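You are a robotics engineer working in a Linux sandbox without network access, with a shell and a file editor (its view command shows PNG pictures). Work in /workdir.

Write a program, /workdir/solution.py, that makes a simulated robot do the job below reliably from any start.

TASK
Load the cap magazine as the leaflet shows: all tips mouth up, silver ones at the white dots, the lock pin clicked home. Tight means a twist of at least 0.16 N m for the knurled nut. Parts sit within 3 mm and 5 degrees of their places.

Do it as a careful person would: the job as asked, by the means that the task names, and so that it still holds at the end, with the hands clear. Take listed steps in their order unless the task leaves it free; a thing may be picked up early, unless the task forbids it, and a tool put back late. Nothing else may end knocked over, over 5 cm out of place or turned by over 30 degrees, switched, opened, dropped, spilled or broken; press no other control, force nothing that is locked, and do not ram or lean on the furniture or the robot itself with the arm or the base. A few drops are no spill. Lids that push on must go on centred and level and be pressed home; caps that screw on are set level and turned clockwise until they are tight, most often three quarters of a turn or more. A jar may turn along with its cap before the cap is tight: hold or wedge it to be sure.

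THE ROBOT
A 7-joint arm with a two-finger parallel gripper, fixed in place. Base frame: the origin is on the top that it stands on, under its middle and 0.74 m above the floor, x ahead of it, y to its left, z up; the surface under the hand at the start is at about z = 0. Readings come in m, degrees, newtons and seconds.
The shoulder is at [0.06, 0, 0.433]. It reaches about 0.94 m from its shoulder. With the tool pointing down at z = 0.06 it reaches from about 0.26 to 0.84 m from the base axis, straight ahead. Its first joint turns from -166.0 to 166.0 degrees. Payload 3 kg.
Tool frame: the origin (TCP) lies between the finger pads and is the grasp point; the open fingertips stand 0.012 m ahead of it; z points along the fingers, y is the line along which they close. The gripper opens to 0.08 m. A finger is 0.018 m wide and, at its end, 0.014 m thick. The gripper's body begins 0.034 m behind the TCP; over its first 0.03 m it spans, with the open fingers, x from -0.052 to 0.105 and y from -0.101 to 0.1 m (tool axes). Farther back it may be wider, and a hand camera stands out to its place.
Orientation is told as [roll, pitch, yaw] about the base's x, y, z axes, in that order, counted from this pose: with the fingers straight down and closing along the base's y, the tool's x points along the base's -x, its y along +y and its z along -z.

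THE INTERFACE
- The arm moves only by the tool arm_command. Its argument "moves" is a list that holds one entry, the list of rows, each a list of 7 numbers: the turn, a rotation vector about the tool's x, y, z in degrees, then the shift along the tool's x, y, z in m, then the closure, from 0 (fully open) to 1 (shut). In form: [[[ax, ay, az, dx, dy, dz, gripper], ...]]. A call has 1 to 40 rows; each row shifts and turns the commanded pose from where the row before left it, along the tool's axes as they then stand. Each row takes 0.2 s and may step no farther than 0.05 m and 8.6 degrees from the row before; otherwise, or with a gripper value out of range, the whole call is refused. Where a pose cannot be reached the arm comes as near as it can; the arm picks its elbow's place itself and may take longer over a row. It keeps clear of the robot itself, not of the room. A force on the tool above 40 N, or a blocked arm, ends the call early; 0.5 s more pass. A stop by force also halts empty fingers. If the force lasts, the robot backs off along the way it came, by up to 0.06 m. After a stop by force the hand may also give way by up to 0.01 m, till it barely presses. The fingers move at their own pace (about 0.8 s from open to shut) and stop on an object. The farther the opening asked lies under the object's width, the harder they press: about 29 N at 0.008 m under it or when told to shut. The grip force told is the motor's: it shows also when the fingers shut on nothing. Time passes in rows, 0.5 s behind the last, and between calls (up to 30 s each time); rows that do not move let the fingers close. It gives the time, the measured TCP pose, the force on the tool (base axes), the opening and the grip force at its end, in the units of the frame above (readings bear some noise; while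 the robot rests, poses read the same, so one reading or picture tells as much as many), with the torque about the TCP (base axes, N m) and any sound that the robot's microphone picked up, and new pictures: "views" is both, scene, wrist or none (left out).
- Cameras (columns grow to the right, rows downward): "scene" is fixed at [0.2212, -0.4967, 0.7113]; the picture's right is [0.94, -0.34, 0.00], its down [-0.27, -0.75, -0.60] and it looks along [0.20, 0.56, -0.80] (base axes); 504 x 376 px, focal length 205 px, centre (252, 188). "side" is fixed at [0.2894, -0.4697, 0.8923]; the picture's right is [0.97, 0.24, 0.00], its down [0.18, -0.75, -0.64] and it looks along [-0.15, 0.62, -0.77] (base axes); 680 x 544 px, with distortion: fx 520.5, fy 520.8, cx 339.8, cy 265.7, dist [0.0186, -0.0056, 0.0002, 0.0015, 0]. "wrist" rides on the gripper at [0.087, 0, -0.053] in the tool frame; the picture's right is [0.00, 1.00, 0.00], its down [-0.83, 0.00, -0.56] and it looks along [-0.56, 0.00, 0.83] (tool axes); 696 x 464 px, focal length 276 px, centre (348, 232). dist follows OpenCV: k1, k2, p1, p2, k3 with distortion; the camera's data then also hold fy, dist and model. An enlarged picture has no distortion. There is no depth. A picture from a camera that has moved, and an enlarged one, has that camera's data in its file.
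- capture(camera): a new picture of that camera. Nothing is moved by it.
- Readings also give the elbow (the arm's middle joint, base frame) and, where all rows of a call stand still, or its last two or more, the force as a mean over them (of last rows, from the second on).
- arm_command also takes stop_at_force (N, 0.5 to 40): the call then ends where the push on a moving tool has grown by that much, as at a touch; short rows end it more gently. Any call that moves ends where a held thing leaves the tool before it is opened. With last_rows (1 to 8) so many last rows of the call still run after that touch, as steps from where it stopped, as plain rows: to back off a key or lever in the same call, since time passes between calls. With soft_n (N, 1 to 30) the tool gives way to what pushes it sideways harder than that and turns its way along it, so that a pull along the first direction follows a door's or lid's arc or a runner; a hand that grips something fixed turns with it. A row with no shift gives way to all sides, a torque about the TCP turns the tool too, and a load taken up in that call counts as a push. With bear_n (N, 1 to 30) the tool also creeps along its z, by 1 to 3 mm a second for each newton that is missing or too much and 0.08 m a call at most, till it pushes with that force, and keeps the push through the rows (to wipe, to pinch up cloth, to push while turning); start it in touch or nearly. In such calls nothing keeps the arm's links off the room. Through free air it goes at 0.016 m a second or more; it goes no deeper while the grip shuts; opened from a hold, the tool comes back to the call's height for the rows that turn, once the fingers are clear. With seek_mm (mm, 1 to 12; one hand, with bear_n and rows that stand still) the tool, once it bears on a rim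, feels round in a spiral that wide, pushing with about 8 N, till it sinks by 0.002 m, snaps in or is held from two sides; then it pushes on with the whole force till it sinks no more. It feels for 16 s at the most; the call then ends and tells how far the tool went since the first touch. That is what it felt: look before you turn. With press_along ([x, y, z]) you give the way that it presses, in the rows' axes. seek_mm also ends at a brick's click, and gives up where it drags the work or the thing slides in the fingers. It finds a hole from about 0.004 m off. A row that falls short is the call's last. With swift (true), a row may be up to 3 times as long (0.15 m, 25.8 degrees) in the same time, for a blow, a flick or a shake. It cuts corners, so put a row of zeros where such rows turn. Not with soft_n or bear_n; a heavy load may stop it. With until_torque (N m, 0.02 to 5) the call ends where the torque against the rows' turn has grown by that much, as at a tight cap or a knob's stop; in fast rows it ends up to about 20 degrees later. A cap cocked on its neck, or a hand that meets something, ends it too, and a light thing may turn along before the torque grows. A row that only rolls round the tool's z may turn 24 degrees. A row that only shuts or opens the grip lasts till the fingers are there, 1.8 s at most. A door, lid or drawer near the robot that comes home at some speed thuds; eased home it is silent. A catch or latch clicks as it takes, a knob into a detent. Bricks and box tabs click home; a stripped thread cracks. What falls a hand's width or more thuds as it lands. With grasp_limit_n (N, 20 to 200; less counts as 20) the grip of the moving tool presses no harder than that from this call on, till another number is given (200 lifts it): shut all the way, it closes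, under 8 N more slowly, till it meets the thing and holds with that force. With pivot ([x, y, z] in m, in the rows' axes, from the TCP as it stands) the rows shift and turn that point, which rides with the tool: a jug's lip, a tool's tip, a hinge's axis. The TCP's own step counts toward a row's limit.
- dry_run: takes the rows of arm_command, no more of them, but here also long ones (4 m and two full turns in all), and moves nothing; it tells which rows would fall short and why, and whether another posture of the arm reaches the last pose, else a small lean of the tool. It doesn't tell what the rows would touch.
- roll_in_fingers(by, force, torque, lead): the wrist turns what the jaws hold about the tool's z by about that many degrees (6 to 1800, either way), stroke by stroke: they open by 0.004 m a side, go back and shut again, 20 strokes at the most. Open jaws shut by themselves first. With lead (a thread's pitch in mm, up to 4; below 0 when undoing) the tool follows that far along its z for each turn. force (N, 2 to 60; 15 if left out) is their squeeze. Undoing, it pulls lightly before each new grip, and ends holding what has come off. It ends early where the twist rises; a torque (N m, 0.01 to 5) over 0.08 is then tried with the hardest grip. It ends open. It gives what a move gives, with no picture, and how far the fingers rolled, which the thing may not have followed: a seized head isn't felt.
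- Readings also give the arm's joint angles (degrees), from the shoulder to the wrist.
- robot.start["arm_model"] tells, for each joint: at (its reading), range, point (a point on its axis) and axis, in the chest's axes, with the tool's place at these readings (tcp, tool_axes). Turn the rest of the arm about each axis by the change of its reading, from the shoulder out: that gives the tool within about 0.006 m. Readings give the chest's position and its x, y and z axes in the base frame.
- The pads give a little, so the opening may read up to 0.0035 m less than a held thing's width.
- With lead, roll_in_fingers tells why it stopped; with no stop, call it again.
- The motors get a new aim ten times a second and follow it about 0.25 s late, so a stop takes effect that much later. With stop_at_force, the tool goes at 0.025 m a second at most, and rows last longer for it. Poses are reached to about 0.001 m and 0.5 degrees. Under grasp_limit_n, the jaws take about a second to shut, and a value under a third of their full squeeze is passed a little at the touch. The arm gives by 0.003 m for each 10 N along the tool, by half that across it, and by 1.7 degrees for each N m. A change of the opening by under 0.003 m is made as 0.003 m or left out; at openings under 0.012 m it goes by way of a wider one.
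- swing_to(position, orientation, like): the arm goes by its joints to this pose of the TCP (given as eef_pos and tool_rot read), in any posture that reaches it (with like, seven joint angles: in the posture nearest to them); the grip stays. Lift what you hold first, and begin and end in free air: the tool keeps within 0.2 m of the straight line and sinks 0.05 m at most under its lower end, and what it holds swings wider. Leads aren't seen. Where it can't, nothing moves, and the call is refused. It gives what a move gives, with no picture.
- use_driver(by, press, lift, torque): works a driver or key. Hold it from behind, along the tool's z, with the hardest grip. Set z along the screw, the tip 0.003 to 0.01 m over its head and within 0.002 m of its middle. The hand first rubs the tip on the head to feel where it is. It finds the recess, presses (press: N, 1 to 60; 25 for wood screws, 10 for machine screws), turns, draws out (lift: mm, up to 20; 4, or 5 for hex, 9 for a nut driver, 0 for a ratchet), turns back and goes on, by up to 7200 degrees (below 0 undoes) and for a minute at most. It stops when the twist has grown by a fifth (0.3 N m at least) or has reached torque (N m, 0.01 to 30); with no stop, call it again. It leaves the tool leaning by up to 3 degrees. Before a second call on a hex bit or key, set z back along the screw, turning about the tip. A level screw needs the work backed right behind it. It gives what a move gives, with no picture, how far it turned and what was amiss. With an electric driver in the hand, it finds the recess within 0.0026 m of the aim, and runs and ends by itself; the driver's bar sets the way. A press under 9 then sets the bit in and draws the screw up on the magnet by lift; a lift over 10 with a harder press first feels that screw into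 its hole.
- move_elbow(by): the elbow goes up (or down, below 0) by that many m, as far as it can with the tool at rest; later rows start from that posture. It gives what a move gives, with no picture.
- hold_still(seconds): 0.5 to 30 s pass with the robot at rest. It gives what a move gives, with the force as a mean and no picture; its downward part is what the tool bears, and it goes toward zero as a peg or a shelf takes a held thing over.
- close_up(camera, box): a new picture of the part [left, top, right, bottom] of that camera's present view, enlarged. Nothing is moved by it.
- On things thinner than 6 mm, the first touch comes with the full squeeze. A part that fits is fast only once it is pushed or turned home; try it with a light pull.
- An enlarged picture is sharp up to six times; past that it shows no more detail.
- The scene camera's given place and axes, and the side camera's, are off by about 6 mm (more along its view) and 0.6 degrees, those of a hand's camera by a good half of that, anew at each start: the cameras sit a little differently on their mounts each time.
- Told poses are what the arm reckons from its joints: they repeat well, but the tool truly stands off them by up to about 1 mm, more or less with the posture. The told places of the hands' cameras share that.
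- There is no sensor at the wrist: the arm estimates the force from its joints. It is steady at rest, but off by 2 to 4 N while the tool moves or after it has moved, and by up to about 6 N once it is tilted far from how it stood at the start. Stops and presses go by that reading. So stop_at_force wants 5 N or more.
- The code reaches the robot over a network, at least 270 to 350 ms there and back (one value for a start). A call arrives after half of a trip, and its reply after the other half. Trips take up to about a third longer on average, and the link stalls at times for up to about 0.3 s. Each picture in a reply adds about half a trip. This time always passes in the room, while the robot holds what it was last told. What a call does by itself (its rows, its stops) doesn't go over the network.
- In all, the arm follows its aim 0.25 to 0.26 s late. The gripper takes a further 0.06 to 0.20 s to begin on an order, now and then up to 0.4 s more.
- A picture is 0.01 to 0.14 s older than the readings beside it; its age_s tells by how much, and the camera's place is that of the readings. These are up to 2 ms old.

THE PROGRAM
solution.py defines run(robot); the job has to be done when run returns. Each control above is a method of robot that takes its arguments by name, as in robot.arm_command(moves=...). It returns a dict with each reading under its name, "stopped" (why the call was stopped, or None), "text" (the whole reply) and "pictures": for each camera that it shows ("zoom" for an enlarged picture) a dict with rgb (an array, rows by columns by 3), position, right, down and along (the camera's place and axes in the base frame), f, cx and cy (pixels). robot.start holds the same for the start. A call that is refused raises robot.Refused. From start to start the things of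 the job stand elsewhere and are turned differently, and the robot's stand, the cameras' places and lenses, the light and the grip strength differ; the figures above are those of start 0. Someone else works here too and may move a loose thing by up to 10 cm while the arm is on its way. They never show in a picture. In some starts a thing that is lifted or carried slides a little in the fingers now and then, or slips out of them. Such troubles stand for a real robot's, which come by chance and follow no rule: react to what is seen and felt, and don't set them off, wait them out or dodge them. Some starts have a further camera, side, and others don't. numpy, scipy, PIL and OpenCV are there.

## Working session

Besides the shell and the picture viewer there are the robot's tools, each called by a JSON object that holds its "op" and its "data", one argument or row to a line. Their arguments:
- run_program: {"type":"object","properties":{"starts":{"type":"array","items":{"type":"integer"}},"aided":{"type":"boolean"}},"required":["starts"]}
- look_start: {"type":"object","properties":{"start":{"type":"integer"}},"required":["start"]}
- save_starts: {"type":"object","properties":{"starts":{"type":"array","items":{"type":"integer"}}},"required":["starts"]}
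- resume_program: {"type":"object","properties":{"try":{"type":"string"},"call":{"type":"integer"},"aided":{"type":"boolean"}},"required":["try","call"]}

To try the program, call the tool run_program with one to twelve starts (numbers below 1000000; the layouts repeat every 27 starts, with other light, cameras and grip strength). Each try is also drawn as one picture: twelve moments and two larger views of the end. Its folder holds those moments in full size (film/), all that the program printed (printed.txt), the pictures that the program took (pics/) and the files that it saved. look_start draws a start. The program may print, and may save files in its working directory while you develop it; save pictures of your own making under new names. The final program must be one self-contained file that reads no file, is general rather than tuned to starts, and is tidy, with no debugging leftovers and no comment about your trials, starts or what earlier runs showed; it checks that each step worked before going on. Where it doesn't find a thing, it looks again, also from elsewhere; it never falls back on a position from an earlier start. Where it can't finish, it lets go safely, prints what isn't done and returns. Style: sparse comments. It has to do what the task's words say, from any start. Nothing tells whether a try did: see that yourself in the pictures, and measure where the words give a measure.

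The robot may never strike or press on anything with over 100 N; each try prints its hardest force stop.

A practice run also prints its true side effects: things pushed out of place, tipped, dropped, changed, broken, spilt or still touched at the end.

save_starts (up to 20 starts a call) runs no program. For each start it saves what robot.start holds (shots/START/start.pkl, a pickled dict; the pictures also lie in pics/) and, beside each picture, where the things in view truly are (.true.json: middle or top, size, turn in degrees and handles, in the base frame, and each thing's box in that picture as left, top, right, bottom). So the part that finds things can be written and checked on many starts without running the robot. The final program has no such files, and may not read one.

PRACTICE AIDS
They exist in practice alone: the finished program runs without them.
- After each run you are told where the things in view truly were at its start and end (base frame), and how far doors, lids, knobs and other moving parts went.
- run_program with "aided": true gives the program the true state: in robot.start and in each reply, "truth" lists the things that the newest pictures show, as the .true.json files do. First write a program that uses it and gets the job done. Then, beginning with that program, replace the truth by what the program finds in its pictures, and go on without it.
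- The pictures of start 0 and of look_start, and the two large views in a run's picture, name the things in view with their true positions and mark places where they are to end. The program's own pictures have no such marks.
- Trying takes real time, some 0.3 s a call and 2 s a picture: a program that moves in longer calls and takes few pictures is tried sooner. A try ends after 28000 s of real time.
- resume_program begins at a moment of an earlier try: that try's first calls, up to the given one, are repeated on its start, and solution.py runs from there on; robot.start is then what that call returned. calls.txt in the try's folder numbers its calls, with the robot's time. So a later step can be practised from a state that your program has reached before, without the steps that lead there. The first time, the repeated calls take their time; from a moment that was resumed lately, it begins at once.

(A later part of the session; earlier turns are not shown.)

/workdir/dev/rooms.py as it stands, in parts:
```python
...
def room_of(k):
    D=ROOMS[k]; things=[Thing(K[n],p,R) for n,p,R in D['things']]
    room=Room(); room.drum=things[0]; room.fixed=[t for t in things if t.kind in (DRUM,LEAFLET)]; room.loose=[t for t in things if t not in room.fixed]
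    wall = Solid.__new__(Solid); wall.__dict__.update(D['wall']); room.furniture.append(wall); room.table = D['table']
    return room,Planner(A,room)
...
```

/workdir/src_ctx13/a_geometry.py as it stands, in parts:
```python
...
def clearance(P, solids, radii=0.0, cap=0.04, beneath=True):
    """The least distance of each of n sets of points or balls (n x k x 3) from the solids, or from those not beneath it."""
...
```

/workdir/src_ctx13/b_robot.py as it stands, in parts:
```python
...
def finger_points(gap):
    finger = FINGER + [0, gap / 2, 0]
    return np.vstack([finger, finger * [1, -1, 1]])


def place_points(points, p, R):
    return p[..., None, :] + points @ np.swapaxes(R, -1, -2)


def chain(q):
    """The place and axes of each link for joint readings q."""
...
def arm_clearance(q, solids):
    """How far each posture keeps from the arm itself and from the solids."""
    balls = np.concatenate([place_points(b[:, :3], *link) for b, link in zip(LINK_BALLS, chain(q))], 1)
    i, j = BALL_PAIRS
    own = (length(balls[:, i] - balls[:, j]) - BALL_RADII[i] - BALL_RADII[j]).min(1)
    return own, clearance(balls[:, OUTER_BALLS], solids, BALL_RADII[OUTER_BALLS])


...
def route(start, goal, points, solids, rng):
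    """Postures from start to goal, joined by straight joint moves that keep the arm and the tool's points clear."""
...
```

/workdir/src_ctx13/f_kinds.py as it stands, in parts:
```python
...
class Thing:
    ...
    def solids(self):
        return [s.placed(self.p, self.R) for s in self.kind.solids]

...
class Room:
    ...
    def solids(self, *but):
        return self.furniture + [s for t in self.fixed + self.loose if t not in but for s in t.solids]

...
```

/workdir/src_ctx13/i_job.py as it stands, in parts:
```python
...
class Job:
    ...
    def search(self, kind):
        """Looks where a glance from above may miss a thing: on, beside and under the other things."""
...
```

View /workdir/tmp/o.png

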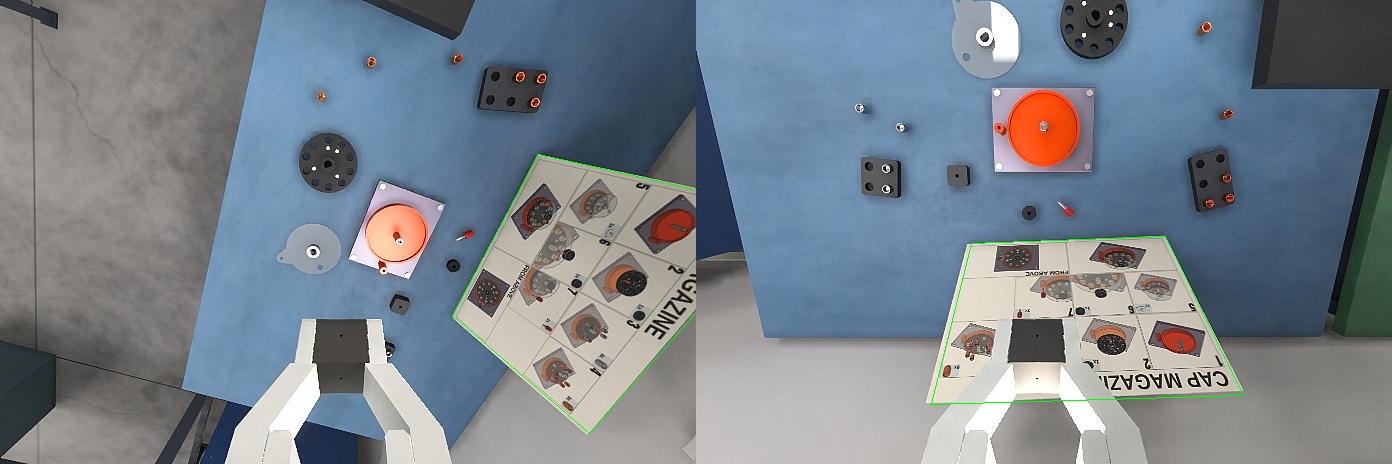

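```bash
cd /workdir && cat > tmp/lf3.py <<'E'
exec(open('/workdir/dev/rooms.py').read())
room,pl=room_of(185%27); room.loose=[]
a=np.array([134.3,49.7,-30.2,124.3,80.4,-6.7,-4.1]); b=np.array([44.6,31.4,-3.5,114.2,-18.6,50.8,-34.6]); c=np.array([114.9, 46.2, -10.9, 116.3, 99.0, -20.0, -32.6])
pts=np.vstack([HAND,finger_points(0)])
q=np.array([a,b,c]); p,R=chain(q)[-1]
for i,s in enumerate(room.solids()):
    own,r=arm_clearance(q,[s]); h=clearance(place_points(pts,p,R),[s])
    if min(r.min(),h.min())<0.039: print(i,s.low.round(2),s.high.round(2),r.round(3),h.round(3))
print(own)
import time; t=time.time()
print(np.round(route(a,b,pts,room.solids(),np.random.default_rng(0))),time.time()-t)
E
python3 tmp/lf3.py; cat dev/lib.py | head -30; sed -n 113,180p src/g_sight.py
```

```text
5 [-0.21  0.13  0.1 ] [-0.13  0.22  1.5 ] [-0.057  0.04   0.004] [0.04 0.04 0.04]
[0.0196 0.0196 0.0196]
[[ 45.  31.  -4. 114. -19.  51. -35.]] 0.008782386779785156
import glob, pickle, sys, time
sys.path.insert(0, '/workdir/tmp'); from mont import mont
for _f in sorted(glob.glob('/workdir/src/*.py')): exec(compile(open(_f).read(), _f, 'exec'))
np.set_printoptions(precision=4, suppress=True, linewidth=170)
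def bgr(p): return p.rgb[..., ::-1].copy()
def dots(im, uv, col=(0, 255, 0), r=1.2):
    for u, v in uv.reshape(-1, 2):
        if abs(u) < 5e3 and abs(v) < 5e3: cv2.circle(im, (int((u - .5) * 16), int((v - .5) * 16)), int(r * 16), col, -1, cv2.LINE_AA, 4)
    return im
def pic_of(d, camera=None):
    if 'jpg' in d: d = dict(d, rgb=cv2.imdecode(d['jpg'], 1)[..., ::-1].copy())
    if camera is None:
        camera = Camera(d)
        if 'camera' in d: camera.__dict__.update(d['camera'])
        elif 'mount' in d: camera.offset = d['mount']
    p = Picture(d, camera, d['gap']); p.truth = d.get('truth'); p.n = d.get('n'); p.at = d.get('at'); return p
def folder(r): return (glob.glob(f'/workdir/runs/{r}') or sorted(glob.glob(f'/workdir/runs/{r}*')))[-1]
def shots(r):
    out = {}
    with open(folder(r) + '/shots.pkl', 'rb') as f:
        while True:
            try: d = pickle.load(f); out[d['n']] = d
            except EOFError: return out
def load(f, mount): return pic_of(pickle.load(open(f, 'rb')), mount)
def show(pic, shape, p, R, im=None, col=(0, 255, 0)):
    P, _ = shape.edges(p, R, pic.eye); return dots(bgr(pic) if im is None else im, pic.project(p + P @ R.T), col)
def ortho(pic, p, R, half, res, ticks=0.01):
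    g = np.arange(-half, half, res) + res / 2; X, Y = np.meshgrid(g, -g)
    im = pic.sample(bgr(pic), pic.project(p + np.stack([X, Y, 0 * X], -1) @ R.T))
    for t in np.arange(-(half // ticks), half // ticks + 1) * ticks:
    def calibrate(self, views):
        """Fits the camera's offset and the drum's pose to views (picture, tool p, tool R); gives how many served."""
        drum, camera = self.room.drum, self.camera
        camera.at = np.mean([(picture.told_at - p) @ R for picture, p, R in views], 0)
        camera.axes = Rotation.from_matrix([R.T @ picture.told_axes for picture, _, R in views]).mean().as_matrix()
        marks = np.vstack([0.066 * heading(np.arange(0, 360, 60)) + 0.032 * UP, [POST_AT, 0, 0.05]])

        def misses(x):
            camera.offset = x[:6] * OFFSET_SPREAD
            drum.p, drum.R = start + x[6:8] @ (0.03 * np.eye(3)[:2]), turn(2, yaw + 4 * x[8])
            return np.concatenate([(picture.project(drum.p + marks @ drum.R.T) - uv).ravel() / picture.scale(drum.p) / spread
                                   for picture, uv, spread in sightings] + [x])

        start, yaw, x = drum.p, drum.yaw, np.zeros(9)
        for search in (0.02, 0.004):
            sightings = []
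            for picture, _, _ in views:
                p, R = max((match(picture, DRUM.shape, grid(drum.p + dz * UP, search, 0.002), [drum.R], 0.002)
                            for dz in np.linspace(-0.6, 0.6, 7) * search), key=lambda found: found[0])[1:]
                quality, p, R = refine([picture], DRUM.shape, p, R, ANY_WAY, (0.004, 0.003, 0.002, 0.001, 0.0007))
                if quality > 0.5:
                    sightings.append((picture, picture.project(p + marks @ R.T), 0.0004 + 0.002 * length(picture.eye - p)))
            x = least_squares(misses, x, loss='soft_l1', f_scale=2).x
            misses(x)
        return len(sightings)

    def scan(self):
        """Adds the things on the table that are in view and not yet known."""
        picture, room = self.picture(), self.room
        unknown = cv2.fillConvexPoly(np.zeros_like(picture.odd), cv2.convexHull(picture.table), 1) & (picture.clear > 0)
        unknown = cv2.erode(unknown, np.ones((7, 7), np.uint8)) & picture.odd
        for outline in cv2.findContours(unknown, cv2.RETR_LIST, cv2.CHAIN_APPROX_SIMPLE)[0]:
            if cv2.contourArea(outline) < np.pi * (0.013 * picture.f / picture.eye[2]) ** 2:
                cv2.drawContours(unknown, [outline], 0, 1, -1)

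        def explain(solids, margin):
            mask = np.zeros_like(unknown)
            for s in solids:
                picture.paint(mask, s.corners, 1)
            unknown[cv2.dilate(mask, cv2.getStructuringElement(cv2.MORPH_ELLIPSE, (2 * margin + 1,) * 2)) > 0] = 0

        explain(STAND + [s for t in room.fixed for s in t.solids], 4)
        explain([s for t in room.loose if t.kind is not CLUTTER for s in t.solids], 3)
        cell = 0.0015
        g = np.arange(-0.45, 0.45, cell)
        places = at_height(picture.eye, 0.012) + np.stack([*np.meshgrid(g, g), np.zeros((len(g), len(g)))], -1)
        pixels = picture.project(places)
        near = (apart(places, picture.eye) < 0.9 * picture.eye[2]) & (apart(places, SHOULDER) < 0.95)
        for block in room.all(LONG_BLOCK, SQUARE_BLOCK):
            self.scan_block(block)
        for _ in range(45):
            depth = cv2.distanceTransform(picture.sample(unknown, pixels) * near, cv2.DIST_L2, 5) * cell
            spot, radius = places.reshape(-1, 3)[depth.argmax()], depth.max()
            if radius < 0.0035:
                break
            thing = self.identify(spot, radius)
            if thing:
                self.add(thing)
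                explain(thing.solids + (self.scan_block(thing) if thing.kind.name in HOLES else []), 3)
            elif 0.006 < radius < 0.03 and clearance(spot[None, None], room.solids(), beneath=False)[0] > 0.015:
                room.loose.append(Thing(CLUTTER, at_height(spot, 0), UPRIGHT))
            explain([column(0.8 * radius if thing else 1.3 * radius, 0.011, 0.013, spot)], 1)

    def knows(self, thing):
        """Whether a known thing of its shape has the same middle or the same mouth."""
        def same(t):
            marks = np.array([t.kind.middle] + [MOUTH_AT * UP] * int(abs(t.R[:, 2] @ thing.R[:, 2]) > 0.4))
            return length(place_points(marks, t.p, t.R) - place_points(marks, thing.p, thing.R)).min() < 0.012
```

```bash
cd /workdir && ls runs/077_start185/ runs/077_start185/pics runs/077_start185/film | tail -30; python3 - <<'E'
import cv2,glob,numpy as np
T=[]
for r in ('076','077'):
    for f in sorted(glob.glob(f'runs/{r}_start185/pics/*scene.png'))[-1:]+sorted(glob.glob(f'runs/{r}_start185/film/*.png'))[-1:]:
        im=cv2.imread(f); im=cv2.resize(im,(int(im.shape[1]*560/im.shape[0]),560),interpolation=cv2.INTER_CUBIC); T.append(im[:,:760] if im.shape[1]>=760 else np.pad(im,((0,0),(0,760-im.shape[1]),(0,0))))
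cv2.imwrite('tmp/o.png',np.vstack([np.hstack(T[:2]),np.hstack(T[2:])]))
E
```

```text
runs/077_start185/:
calls.txt
film
film.png
pics
printed.txt
solution.py

runs/077_start185/film:
00_1463s.png
01_1463s.png
02_1463s.png
03_1494s.png
04_1494s.png
05_1494s.png
06_1494s.png
07_1494s.png
08_1494s.png
09_1495s.png
10_1495s.png
11_1495s.png

runs/077_start185/pics:
969_scene.json
969_scene.png
```

View /workdir/tmp/o.png

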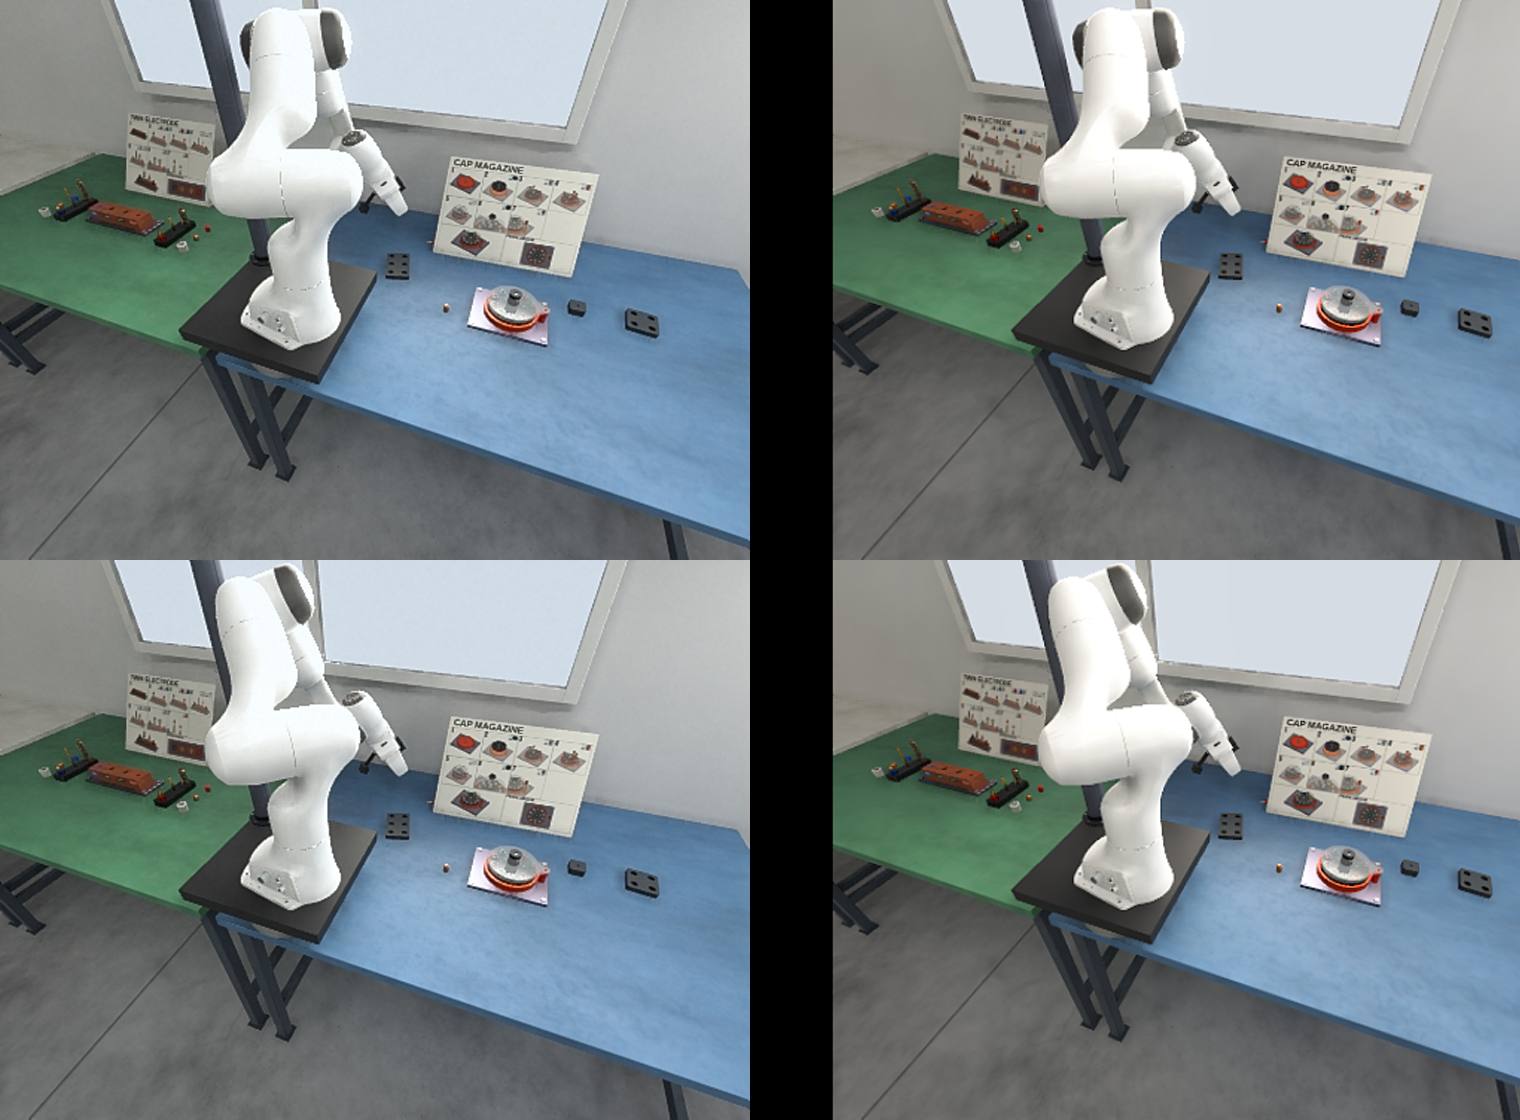

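```bash
cd /workdir; cat src/h_plan.py | sed -n 1,140p
```

```text
# ---------------------------------------------------------------- choosing poses

WAYS_OUT = [0.035 * UP, 0.02 * UP] + [0.06 * h + z * UP for z in (0.035, 0.005) for h in heading(np.arange(0, 360, 45))]


class Approach:
    """A working pose of the tool; it is reached from posture by way of hover and above."""

    def __init__(self, p, R, gap, above, hover, posture, cost):
        self.p, self.R, self.gap, self.above, self.hover, self.posture, self.cost = p, R, gap, above, hover, posture, cost


def approaches(solids, near, p, R, costs, gap, rise=0.0, load=None, margin=0.004):
    """The tool poses at which hand and arm keep clear, best first. load: the points of what is held there."""
    fingers = finger_points(gap)
    heights = np.linspace(0, rise, 4 if rise else 1)
    finger_room = np.min([clearance(place_points(fingers, p + h * UP, R), solids, beneath=False) for h in heights], 0)
    hand_room = np.min([clearance(place_points(HAND, p + h * UP, R), solids) for h in heights]
                       + [clearance(place_points(CAMERA_BODY, p, R), STAND) - 0.009], 0)
    costs = costs + 5000 * np.maximum(0.007 - finger_room, 0) + 1500 * np.maximum(0.018 - hand_room, 0)
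    queue = [(costs[i], i, None) for i in np.nonzero((finger_room > 0.3 * margin) & (hand_room > margin))[0]]
    heapq.heapify(queue)
    while queue:
        cost, i, found = heapq.heappop(queue)
        if found is None:
            q, effort = best_posture(p[i], R[i], solids, near)
            if q is not None:
                heapq.heappush(queue, (cost + effort, i, q))
        elif isinstance(found, Approach):
            yield found
        else:
            above, way, posture = p[i] + rise * UP, 0 * UP, found
            if rise:
                way, posture = way_out(solids, found, above, R[i], np.vstack([fingers, HAND]), None if load is None else load + rise * UP)
            if posture is not None:
                cost += 200 * length(way[:2])
                heapq.heappush(queue, (cost, i, Approach(p[i], R[i], gap, above, above + way, posture, cost)))


def way_out(solids, q, p, R, points, load):
    points = place_points(points, p, R)
    if load is not None:
        points = np.vstack([points, load])
    at_first = clearance(points[None], solids)[0]
    ends = np.array(WAYS_OUT)[:, None]
    room = np.min([clearance(points + share * ends, solids) + 0.008 * (1 - share) for share in (0.25, 0.5, 0.75, 1)], 0)
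    ease = np.minimum(np.minimum(room, 0.012), clearance(points + ends, STAND) / 3)
    for k in np.argsort(-ease, kind='stable')[:4]:
        if room[k] > max(min(at_first - 0.001, 0.008), 0.002):
            posture = best_posture(p + WAYS_OUT[k], R, solids, q, 0.6)[0]
            if posture is not None and abs(posture - q).max() < 45:
                return WAYS_OUT[k], posture
    return 0 * UP, None


def viewpoints(target, distance, yaw):
    """Tool poses that see the target in the middle of the part of the picture that the fingers leave free."""
    options = list(itertools.product(leans(12, 24, 36), range(-180, 180, 20)))
    R = np.array([L @ attitude(yaw + offset, 22) for L, offset in options])
    p = np.array([target + distance * L[:, 2] for L, _ in options]) - R @ CAMERA_AT
    return p, R, np.array([angle_between(L[:, 2], UP) + 0.4 * abs(offset) for L, offset in options])


def view_room(eyes, target, solids):
    """How far the line of sight from each eye keeps from the solids."""
    return clearance(target + (eyes - target)[:, None] * np.linspace(0.2, 1, 25)[:, None], solids)


# Heights along a thing's axis: where the pads go when it stands and when it lies, and the top that lies under them.
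GRIPS = {WHEEL: (0.02, 0, WHEEL_TOP), COVER: (0.012, 0, 0.004), NUT: (0.0142, 0.011, 0), SILVER: (0.0235, 0.019, 0),
         COPPER: (0.0235, 0.019, 0), PIN: (0.0125, 0.0125, 0), **dict.fromkeys(BLOCKS, (0.009, 0, 0))}
WIDTHS = {WHEEL: 0.03, COVER: 0.03, NUT: 0.03, SILVER: 0.016, COPPER: 0.016, PIN: 0.016,
          LONG_BLOCK: 0.072, SQUARE_BLOCK: 0.073, PIN_BLOCK: 0.04}


def finger_depth(R):
    """How far the fingers reach below the tool's origin."""
    return -(R[..., 2, :] @ finger_points(0.016).T).min(-1)


def by_its_ends(held):
    return abs(held.R[1, 2]) > 0.7


def grip_width(held):
    return np.ptp(held.kind.corners[:, 2]) if by_its_ends(held) else WIDTHS[held.kind]


def gripped(thing, p, R):
    """The thing in the tool's axes, once the pads have drawn it to the middle and turned it square."""
    held = thing.seen_from(p, R)
    axis = held.R[:, 2]
    level = held.kind.corners[:, 2]
    pivot = held.p + axis * ((level.min() + level.max()) / 2 if by_its_ends(held) else (PAD - held.p) @ axis)
    squared = swivel(axis, axis * ([0, 1, 0] if by_its_ends(held) else [1, 0, 1]))
    axes = squared @ held.R
    if not held.kind.period:
        x = UP if by_its_ends(held) else np.cross([0, 1, 0], axes[:, 2])
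        axes = np.stack([x, np.cross(axes[:, 2], x), axes[:, 2]], 1)
    return Thing(held.kind, pivot * [1, 0, 1] + squared @ (held.p - pivot), axes)


def serves(held):
    """The nut has to be held level; the pin as it was taken, and so that the camera sees its shaft."""
    if held.kind is NUT:
        return angle_between(held.R[:, 2], -UP) < 8
    return not by_its_ends(held) and (held.kind is not PIN or (end_on(held) < 0.6 and not held.slid))


def least_pitch(held):
    """How near to upright the hand can turn a held thing close over the table."""
    return angle_between(attitude(0, np.arange(-30, 49, 6)) @ held.R[:, 2], UP).min()


def combinations(*choices):
    return np.reshape(np.meshgrid(*choices), (len(choices), -1))


class Planner:
    def __init__(self, arm, room):
        self.arm, self.room, self.refused = arm, room, []

    def dislike(self, p, R):
        return sum((length(p - at) < 0.03) * (30 * (off < 18) + 1000 * (off < 3))
                   for at, axes in self.refused for off in [rotation_between(R, axes)])

    def grips(self, thing):
        """The ways to grip a thing, best first; closer quarters are tried when the roomy ones have run out."""
        def by_cost(*streams):
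            return heapq.merge(*streams, key=lambda grip: grip.cost)

        any_tilt = np.arange(-38, 62, 3)
        if thing.kind in BLOCKS:
            roomy, close = self.standing_grips(thing, thing.yaw + np.arange(90, 450, thing.kind.period), any_tilt), ()
        elif abs(thing.R[2, 2]) > 0.5:
            roomy = self.standing_grips(thing, np.arange(0, 360, 10), (0, 12, -12, 24, -24, -29, 35, -33, 42, 47, 51, 55, 58))
            close = (self.standing_grips(thing, np.arange(yaw, yaw + 40, 5), any_tilt, True) for yaw in range(0, 360, 40))
        else:
            tilts = 0, 15, -15, 28, -28, 36, 41, 46, 51
            roomy = by_cost(*(self.lying_grips(thing, ends, tilts, (0, 0.005, -0.005)) for ends in (False, True)))
```

```bash
cd /workdir && cat src/h_plan.py | sed -n 140,420p; cat dev/hook.py; cat x.sh
```

```text
            roomy = by_cost(*(self.lying_grips(thing, ends, tilts, (0, 0.005, -0.005)) for ends in (False, True)))
            close = (self.lying_grips(thing, ends, any_tilt, aside, True)
                     for ends in (False, True) for aside in (0, 0.005, -0.005, 0.009, -0.009))
        yield from itertools.takewhile(lambda grip: grip.cost < 1000, roomy)
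        yield from by_cost(*close)

    def standing_grips(self, thing, yaws, tilts, close=False):
        level, _, deck = GRIPS[thing.kind]
        side = np.sign(thing.R[2, 2])
        axis = side * thing.R[:, 2]
        yaw, tilt, higher = combinations(yaws, tilts, (0, 1))
        R = attitude(yaw, tilt)
        level = (level if side > 0 else -0.004) + higher * 0.0001 * abs(tilt)
        if deck:
            level = np.maximum(level, side * deck + 0.002 + finger_depth(R) + R[:, 2] @ PAD)
        R = swivel(UP, axis) @ R
        costs = 1.2 * abs(tilt) + 10 * (tilt != 0) + 15 * higher + 150 * abs(R[:, 2, 1])
        return self.pinches(thing, thing.p + level[:, None] * axis, R, costs, WIDTHS[thing.kind], close)

    def lying_grips(self, thing, by_ends, tilts, asides, close=False):
        axis, ends = thing.R[:, 2], thing.kind.corners[:, 2]
        skews = np.arange(-56, 57, 8) if close and by_ends else (0, 7, -7, 14, -14, 24, -24)
        side, skew, tilt, aside = combinations((0, 180), skews, tilts, asides)
        yaw = bearing(axis) + side + skew + 90 * by_ends
        level, width = ((ends.min() + ends.max()) / 2, np.ptp(ends)) if by_ends else (GRIPS[thing.kind][1], WIDTHS[thing.kind])
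        costs = 1.5 * np.minimum(abs(tilt), 2 * abs(tilt - 46)) + 3 * abs(skew) + 6000 * abs(aside) + 90 * by_ends
        return self.pinches(thing, thing.p + level * axis + aside[:, None] * heading(yaw), attitude(yaw, tilt), costs, width, close)

    def pinches(self, thing, pads, R, costs, width, close):
        """In close quarters the margins shrink, and a lying thing may be taken by its upper part and lifted less."""
        play, margin = (0.0075, 0.002) if close else (0.014, 0.004)
        p, rise = pads - R @ PAD, 0.03
        floor = self.room.floor(thing.middle, thing.middle[2] + 0.004, thing)
        p[:, 2] = np.maximum(p[:, 2], floor + 0.002 + finger_depth(R))
        if close and abs(thing.R[2, 2]) < 0.5 and not self.room.on_drum(thing):
            higher = np.clip(floor + margin + 0.0005 - p[:, 2] - (R[:, 2] @ HAND.T).min(1), 0, 0.007)
            p, rise, costs = p + higher[:, None] * UP, 0.018, costs + 10000 * higher
        return approaches(self.room.solids(thing), self.arm.q, p, R, costs + self.dislike(p, R) + 100 * close,
                          min(width + play, FULL_GAP), rise, np.vstack([s.corners for s in thing.solids]), margin)

    def grip_without(self, part, gone, instead=()):
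        """The best grip on a part if some things were gone, or None."""
        loose = self.room.loose
        self.room.loose = [t for t in loose if t not in gone] + list(instead)
        grip = next(self.grips(part), None)
        self.room.loose = loose
        return grip

    def nudges(self, block, part):
        """The short slides of a block that let the hand get at a part, best first: (grip, shift)."""
        group = [t for t in self.room.loose if t is block or t.in_a_hole and apart(t.p, block.p) < 0.05]
        body = place_points(shell(1000 * block.kind.corners.min(0) + 2 * UP, 1000 * block.kind.corners.max(0), 8), block.p, block.R)
        others, grips, found = self.room.solids(*group), list(itertools.islice(self.grips(block), 12)), []
        for shift in 0.04 * heading(np.arange(0, 360, 30)):
            grip = next((g for g in grips if any(approaches(others, g.posture, g.p + [shift], g.R[None], np.zeros(1), g.gap, 0.03))), None)
            if grip and clearance(body + [[shift]], others, beneath=False)[0] > 0.004:
                freed = self.grip_without(part, group, [t.moved(shift, UPRIGHT) for t in group])
                found += [(grip.cost + freed.cost, grip, shift)] if freed else []
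        return [f[1:] for f in sorted(found, key=lambda f: f[0])]

    def rolls(self, tip):
        """The straight ways along which a tip could roll to where the hand gets at it, best first."""
        across = unit(tip.p * [1, 1, 0] if abs(tip.R[2, 2]) > 0.5 else np.cross(tip.R[:, 2], UP))
        gone, found = [tip, *self.room.all(COVER)], []
        for side in (1, -1):
            for shift in np.outer(side * np.arange(0.02, 0.2, 0.02), across):
                moved = tip.moved(shift, UPRIGHT)
                if clearance(moved.solids[0].corners[None], self.room.solids(*gone), beneath=False)[0] < 0:
                    break
                grip = self.grip_without(moved, gone)
                if grip and grip.cost < 250:
                    found.append(shift + 0.01 * side * across)
                    break
        return sorted(found, key=length)

    def stroke(self, cover, tip, shift):
        """How to lay the held cover on a tip so that drawing it rolls the tip as far as may be: (approach, shift of the tip)."""
        solids, top = self.room.solids(tip, *self.room.all(COVER)), at_height(tip.middle, tip.solids[0].high[2] - 0.0015)
        tilt, rim = np.degrees(np.arctan2(cover.R[0, 2], -cover.R[2, 2])), place_points(COVER_RIM, cover.p, cover.R)
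        for gain in np.minimum([0.04, 0.025, 0.015, 0.008, 0.004, 0.002], length(shift))[:, None] * unit(shift):
            offsets = grid(0 * UP, 0.06, 0.003)
            offsets = offsets[length(offsets + gain) < 0.061]
            yaw, k = combinations(bearing(top) + np.arange(-30, 31, 15), range(len(offsets)))
            R, offsets = attitude(yaw, tilt - 4), offsets[k.astype(int)]
            lever = (offsets * heading(yaw)).sum(1)
            p = top + offsets + np.outer(np.tan(np.radians(4)) * lever, UP) - R @ cover.p
            room = np.min([clearance(place_points(points, p + share * gain, R), near) - margin for share in (0, 1, 2)
                           for points, near, margin in ((rim, solids, 0), (HAND, solids, 0.002), (CAMERA_BODY, STAND, 0.012))], 0)
            ok = (room > 0.002) & (np.minimum(lever, lever + heading(yaw) @ gain) > 0.02)
            costs = 1000 * length(offsets + gain / 2) + abs(yaw - bearing(top)) - 5000 * np.minimum(room, 0.008)
            for way in approaches(solids, self.arm.q, p[ok], R[ok], costs[ok], 0.038, 0.01) if ok.any() else ():
                return way, gain
        return None, 0 * UP

    def tool_for(self, held, goal, spins):
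        """The tool poses that put a held thing at its goal, and by how much the fingers keep it above that."""
        R = goal.R @ turn(2, spins) @ held.R.T
        p = goal.p - R @ held.p
        short = 0 * spins
        if held.kind.shape is TIP or goal.p[2] < WHEEL_SEAT - 0.001:
            floor = self.room.floor(goal.middle, goal.middle[2] + 0.004)
            short = np.maximum(floor + (0.003 if floor else 0.0012) + finger_depth(R) - p[:, 2], 0)
        return p + short[:, None] * UP, R, short

    def puts(self, held, goal, near):
        """The ways to bring a held thing to its goal, best first."""
        p, R, short = self.tool_for(held, goal, np.zeros(1) if held.kind.period else np.arange(0, 360, 10))
        on_shaft = apart(goal.p, self.room.drum.p) < 0.01
        rise = STUD_TOP + 0.008 - goal.p[2] if on_shaft else 0.036
        load = np.vstack([s.corners for s in goal.solids])
        ok = short < short.min() + 0.002
        return approaches(self.room.solids(), near, p[ok], R[ok], self.dislike(p[ok], R[ok]) + 2000 * short[ok],
                          grip_width(held) + 0.008, rise, load)

    def transfer(self, thing, goal):
        """The best grip with which a thing can be brought to its goal in one go: (cost, grip)."""
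        best, known = (np.inf, None), {}
        for grip in itertools.islice(self.grips(thing), 150):
            if grip.cost > best[0] - 8:
                break
            held = gripped(thing, grip.p, grip.R)
            key = tuple(held.R.round(2).ravel())
            if key not in known:
                known[key] = next(self.puts(held, goal, grip.posture), None) if serves(held) else None
            if known[key]:
                best = min(best, (grip.cost + known[key].cost + 60 * max(end_on(held) - 0.6, 0), grip), key=lambda b: b[0])
        return best

    def righting(self, thing):
        """A grip with which a thing can be laid from its head onto its side, or stood upright; None if there is no good one."""
        wanted = max(angle_between(thing.R[:, 2], UP) - 72, 18)
        grips = itertools.takewhile(lambda grip: grip.cost < 220, self.grips(thing))
        return next((grip for grip in grips if least_pitch(gripped(thing, grip.p, grip.R)) < wanted), None)

    def free_spots(self, kind):
        """Free places on the table within easy reach, the nearest first."""
        spots = grid(at_height(self.room.drum.p, 0), 0.5, 0.025)
        inside = np.array([cv2.pointPolygonTest(self.room.table, (x, y), True) for x, y, _ in spots.tolist()])
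        spots = spots[(inside > 0.1) & (abs(apart(spots, SHOULDER) - 0.5) < 0.2)]
        solids = [s for s in self.room.solids() if s is not TABLE]
        room = np.min([clearance((spots + z * UP)[:, None], solids, cap=0.2) for z in (0.003, 0.08)], 0) - kind.extent
        cost = apart(spots, self.arm.p) + abs(apart(spots, SHOULDER) - 0.47) + 8 * np.maximum(0.1 - room, 0)
        chosen = []
        for k in np.argsort(cost):
            if room[k] > 0.02 and all(apart(spots[k], c) > 0.08 for c in chosen):
                chosen.append(spots[k])
        return chosen[:8]

    def parking(self, held, rests, goal):
        """Where to put a held thing down, if possible so that it can be brought to the goal from there: (thing, put)."""
        options = (Thing(held.kind, spot + height * UP, turn(2, yaw) @ axes)
                   for spot in self.free_spots(held.kind) for axes, height in rests
                   for yaw in (range(0, 360, 20) if held.kind.period or axes is not UPRIGHT else (0,)))
        best = (np.inf, None, None)
        for tried, thing in enumerate(options):
            put = next(self.puts(held, thing, self.arm.q), None)
            if put and put.cost < best[0]:
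                onward = min(self.transfer(thing, goal)[0], 400) if goal else 0
                best = min(best, (put.cost + onward, thing, put), key=lambda b: b[0])
            if best[0] < 70 + 3 * tried:
                break
        return best[1:]


import pickle, time
np.set_printoptions(precision=4, suppress=True, linewidth=170)
CAP = [1900]; LOG = open('log.txt', 'w'); T0 = time.time(); TRUTH = {}; SAVE = [True]; DRY = ['']
def log(*a): print(*a, file=LOG, flush=True)
def mm(p): return str((np.array(p) * 1000).round(1).tolist())
_take = Arm.take
def take(self, reply):
    _take(self, reply); self.n = getattr(self, 'n', -1) + 1; self.t = reply['time_s']; self.F = reply['wrist_force']
    if 'truth' in reply: self.truth = reply['truth']
    extra = [l for l in self.text.split('\n') if l.split(':')[0] not in ('time_s','eef_pos','tool_rot','wrist_force','mean force','wrist_torque','finger_gap','grasp_force','joint angles','elbow','chest position','chest axes','stops so far','truth',"joints allow a turn about the tool's z of") and 'picture' not in l and l.strip()]
    if extra: log(f'  [{self.n}] t{self.t}', mm(self.p), 'F', self.F, 'gap', round(self.gap * 1000, 1), ' | '.join(extra).replace("the commanded pose now lies on the row's line, as far along as the tool got", '').replace('the force on the tool changed by as much as was asked', 'FORCE')[:400])
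Arm.take = take
_reaches = Arm.reaches
def reaches(self, way):
    r = _reaches(self, way); self.n += 1
    if not r: log('  dry run refuses', DRY[0][-200:])
    return r
Arm.reaches = reaches
_picture = Sight.picture
class Overtime(BaseException): pass
def picture(self, p=None, radius=None):
    if time.time() - T0 > CAP[0]: raise Overtime
    pic = _picture(self, p, radius); self.arm.n += 1; pic.n = self.arm.n; pic.truth = TRUTH.get('last')
    if SAVE[0]:
        ok, png = cv2.imencode('.jpg', pic.rgb[..., ::-1], [cv2.IMWRITE_JPEG_QUALITY, 97, cv2.IMWRITE_JPEG_SAMPLING_FACTOR, cv2.IMWRITE_JPEG_SAMPLING_FACTOR_444])
        with open('shots.pkl', 'ab') as f:
            pickle.dump(dict(n=pic.n, jpg=png, f=pic.f, cx=pic.middle[0], cy=pic.middle[1], position=pic.told_at, right=pic.told_axes[:, 0], down=pic.told_axes[:, 1], along=pic.told_axes[:, 2],
                             arm_p=self.arm.p, arm_R=self.arm.R, gap=pic.gap, camera=dict(self.camera.__dict__), truth=pic.truth, at=p, radius=radius), f)
    return pic
Sight.picture = picture
def nearest(pic, thing):
    if not pic.truth: return ''
    t = min(pic.truth, key=lambda t: apart(np.array(t['centre']), thing.middle))
    return f"| {t['name']} d{apart(np.array(t['centre']), thing.middle) * 1000:.1f} yaw{t['yaw']} tilt{t['tilt']} z{t['foot_top_z'][0]}"
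_fit = Sight.fit
def fit(self, pic, kind, around, reach, axes=UPRIGHT, *a, **k):
    q, t = _fit(self, pic, kind, around, reach, axes, *a, **k)
    up = abs(t.R[2, 2]) > 0.5
    log(f'  fit[{pic.n}] {kind.name} pitch{angle_between(t.R[:, 2], UP):.0f} q{q:.2f}', mm(t.p), f'yaw{t.yaw if up else bearing(t.R[:, 2]):.1f} tint', self.tint(pic, t).round(2), nearest(pic, t))
    return q, t
Sight.fit = fit
def traced(cls, name, show=lambda r: ''):
    f = getattr(cls, name)
    def g(self, *a, **k):
        arm = self.arm if hasattr(self, 'arm') else self
        log(f'{name}[{arm.n}] t{arm.t} real{time.time() - T0:.0f}', *[x.kind.name + mm(x.p) if isinstance(x, Thing) else x.name if isinstance(x, Kind) else mm(x) if isinstance(x, np.ndarray) and x.shape == (3,) else round(x, 4) if isinstance(x, float) else '' for x in a])
        try: r = f(self, *a, **k)
        except Trouble as e: log(f'  TROUBLE in {name}[{arm.n}]: {e}'); raise
        s = show(r)
        if s: log('  ->', s)
        return r
    setattr(cls, name, g)
traced(Sight, 'identify', lambda t: t.kind.name if t else 'nothing')
traced(Sight, 'find_leaflet', lambda r: f'{r[0]:.2f} {mm(r[1].p + r[1].R[:, 1] * 0.0965)} {r[1].yaw:.1f}')
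traced(Sight, 'find_wall', lambda s: f'{s.corners[0]} {bearing(s.normals[0]):.1f} {-s.offsets[2]:.3f}')
traced(Sight, 'calibrate', lambda r: f'views {r} q {np.round(QUAL[-14:], 2)}')
for n in ('scan',): traced(Sight, n)
for n in ('look_round', 'calibrate', 'install', 'take', 'set_down', 'let_go', 'inspect', 'straighten', 'tighten', 'take_stock', 'study', 'search', 'withdraw', 'make_room', 'grasp', 'fish', 'press_pin', 'unload_beside'): traced(Job, n)
traced(Sight, 'locate', lambda t: f'{t.kind.name} {mm(t.p)} axis {t.R[:, 2].round(2)} q {np.round(QUAL[-22:], 2)}' if t else f'NOTHING q {np.round(QUAL[-16:], 2)}')
traced(Sight, 'nut_height', lambda h: f'{h} q{QUAL[-1]:.2f}')
traced(Arm, 'roll', str); traced(Arm, 'holds_twist', str)
traced(Job, 'sink', lambda r: str(r))
traced(Sight, 'seated', lambda t: (mm(t.p) + f' yaw{t.yaw:.1f}' if t else 'NOT SEEN') + f' q{QUAL[-1]:.2f}')
traced(Sight, 'drift', lambda d: mm(d) + f' q{QUAL[-1]:.2f}')
_survey = Job.survey
def survey(job):
    first = not hasattr(job, 'surveyed'); job.surveyed = 1; log(f'survey[{job.arm.n}] real{time.time() - T0:.0f}'); _survey(job)
    log('  missing', [k.name for k in job.room.missing()], 'loose', len(job.room.loose), 'offset', (job.sight.camera.offset * [1000, 1000, 1000, 57.3, 57.3, 57.3]).round(2), 'at', mm(job.sight.camera.at))
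    if first and len(job.room.fixed) < 3: pickle.dump(dict(wall=job.room.furniture[-1].__dict__, table=job.room.table, things=[(t.kind.name, t.p, t.R) for t in job.room.fixed + job.room.loose], mount=job.sight.camera.offset), open('room.pkl', 'wb'))
Job.survey = survey
_hold = Sight.hold
def hold(self, held):
    seen = _hold(self, held)
    log(f'  hold[{self.arm.n}] {held.kind.name}', 'NOT MADE OUT' if not seen else f'moved {mm(seen.middle - held.middle)} turned {np.degrees(Rotation.from_matrix(seen.R @ held.R.T).as_rotvec()).round(1)} now {mm(seen.middle)} q{QUAL[-2]:.2f}/{QUAL[-1]:.2f}', 'gap', round(self.arm.gap * 1000, 1))
    return seen
Sight.hold = hold
QUAL = []; _refine = refine
def refine(*a):
    r = _refine(*a); QUAL.append(r[0]); return r
_come = Job.come_above
def come_above(job, a, *m):
    log(f'  come[{job.arm.n}] to', mm(a.p), f'yaw{bearing(a.R[:, 1]) - 90:.0f} tilt{np.degrees(np.arcsin(a.R[2, 0])):.0f} cost{a.cost:.0f} way', mm(a.hover - a.above), 'q', a.posture.round())
    try: return _come(job, a, *m)
    finally:
        if abs(job.arm.q - a.posture).max() > 15: log('  posture is', job.arm.q)
Job.come_above = come_above
_swing = Arm.swing
def swing(arm, q, splits=2):
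    if splits < 2: log('  swing split', splits)
    return _swing(arm, q, splits)
Arm.swing = swing

class Spy:
    def __init__(self, robot): self.r = robot
    def __getattr__(self, name):
        f = getattr(self.r, name)
        if name not in ('capture', 'close_up', 'swing_to', 'dry_run'): return f
        def g(**k):
            try: reply = f(**k)
            except self.r.Refused as e: log('  REFUSED', name, str(e)[:150]); raise
            TRUTH['last'] = reply.get('truth'); DRY[0] = reply['text'] if name == 'dry_run' else ''; return reply
        return g
_init = Arm.__init__
Arm.__init__ = lambda self, robot: _init(self, Spy(robot))

_run = run
def run(robot):
    try: _run(robot)
    except Overtime: print('OVERTIME')
    finally: log('END real', round(time.time() - T0))
traced(Sight, 'tip_on_wheel', lambda t: f'{t.kind.name} {mm(t.middle)} axis {t.R[:, 2].round(2)}' if t else 'NOTHING')
#!/bin/bash
# dev build: sources + logging hooks (+ an experiment that overrides run)
cd /workdir; cat src/*.py dev/hook.py ${1:+dev/$1.py} > solution.py
```

```bash
cd /workdir && cat > tmp/pole.py <<'E'
exec(open('/workdir/dev/lib.py').read())
import re
Q=[];D=[]
for f in sorted(glob.glob('runs/0[4-7]*/log.txt')):
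    last=None
    for l in open(f):
        m=re.search(r'come\[.* q \[(.*)\]',l)
        if m: last=np.array(m[1].split(),float); Q.append((f,last))
        m=re.search(r'posture is \[(.*)\]',l)
        if m: D.append((f,last,np.array(m[1].split(),float)))
def pole(q):
    balls = np.concatenate([place_points(b[:, :3], *link) for b, link in zip(LINK_BALLS, chain(q))], 1)
    return clearance(balls[:, OUTER_BALLS], [STAND[-1]], BALL_RADII[OUTER_BALLS],cap=0.3)
c=pole(np.array([q for _,q in Q])); print(len(Q),np.percentile(c,(0,0.1,0.5,1,2,5,10,50)).round(3))
for k in np.argsort(c)[:12]: print(Q[k][0][5:18],Q[k][1],c[k].round(3))
print(len(D))
c0=pole(np.array([d[1] for d in D])); c1=pole(np.array([d[2] for d in D]))
for k in np.argsort(c1)[:12]: print(D[k][0][5:18],D[k][1],D[k][2].round(),c0[k].round(3),c1[k].round(3))
E
python3 tmp/pole.py
```

```text
2642 [0.032 0.036 0.055 0.081 0.097 0.118 0.155 0.243]
061_start141/ [117.  45. -43. 129.  -7.  54. -41.] 0.032
060_start120/ [109.  51.  -9. 113. 113. -25. -32.] 0.035
053_start109/ [116.  66. -53. 150.  52.  14.  70.] 0.036
047_start87/l [116.  43. -43. 130.  -7.  51. -41.] 0.037
053_start114/ [115.  41. -42. 132.  -8.  50. -41.] 0.04
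053_start113/ [105.  36. -12. 143. 112. -24.  -8.] 0.043
061_start134/ [105.  36. -12. 143. 112. -24.  -8.] 0.043
048_start94/l [  95.   23.    0.  165.    0.   -8. -185.] 0.045
047_start89/l [119.  32. -51. 155.  -6.  27. -47.] 0.047
047_start87/l [  94.   23.    0.  164.    0.   -7. -146.] 0.051
061_start141/ [  94.   23.    0.  164.    0.   -7. -146.] 0.051
070_start168/ [  94.   23.    0.  164.    1.   -7. -146.] 0.052
258
046_start70/l [ 97.  15. -33. 158.  41.  13. 100.] [ 89.  23. -22. 153.  56.  10.  88.] 0.108 0.115
048_start94/l [  92.   16.  -25.  166.   97.    8. -170.] [  90.   27.  -23.  160.  113.   12. -185.] 0.109 0.117
048_start90/l [ 95.  17. -31. 157.  45.  12.  91.] [ 87.  25. -20. 152.  61.   9.  78.] 0.11 0.12
046_start69/l [ 93.  17. -28. 157.  46.  11.  91.] [ 85.  25. -18. 152.  61.   8.  78.] 0.111 0.124
070_start170/ [ 95.  13. -35. 167.  58.   7.  73.] [ 85.  23. -22. 159.  84.   7.  51.] 0.118 0.128
070_start170/ [ 86.  13. -26. 166.  67.   6.  94.] [ 85.  20. -23. 161.  83.   8.  81.] 0.129 0.129
044_start20/l [ 95.  15. -32. 162.  54.   9.  97.] [ 83.  23. -17. 156.  72.   7.  81.] 0.112 0.13
044_start18/l [ 90.  14. -28. 162.  52.   8.  94.] [ 81.  23. -15. 156.  74.   6.  75.] 0.121 0.134
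044_start18/l [ 92.  11. -32. 164.  41.   9. 100.] [ 80.  20. -16. 159.  63.   6.  82.] 0.122 0.136
060_start126/ [ 92.  11. -32. 164.  41.   9. 100.] [ 79.  19. -15. 159.  64.   6.  81.] 0.122 0.137
044_start20/l [ 93.  11. -32. 164.  41.   9. 100.] [ 77.  19. -13. 159.  62.   5.  82.] 0.119 0.139
048_start83/l [ 87.  18. -14. 159.  73.   5. -89.] [  73.   26.   -1.  152.   93.    1. -110.] 0.107 0.141
```

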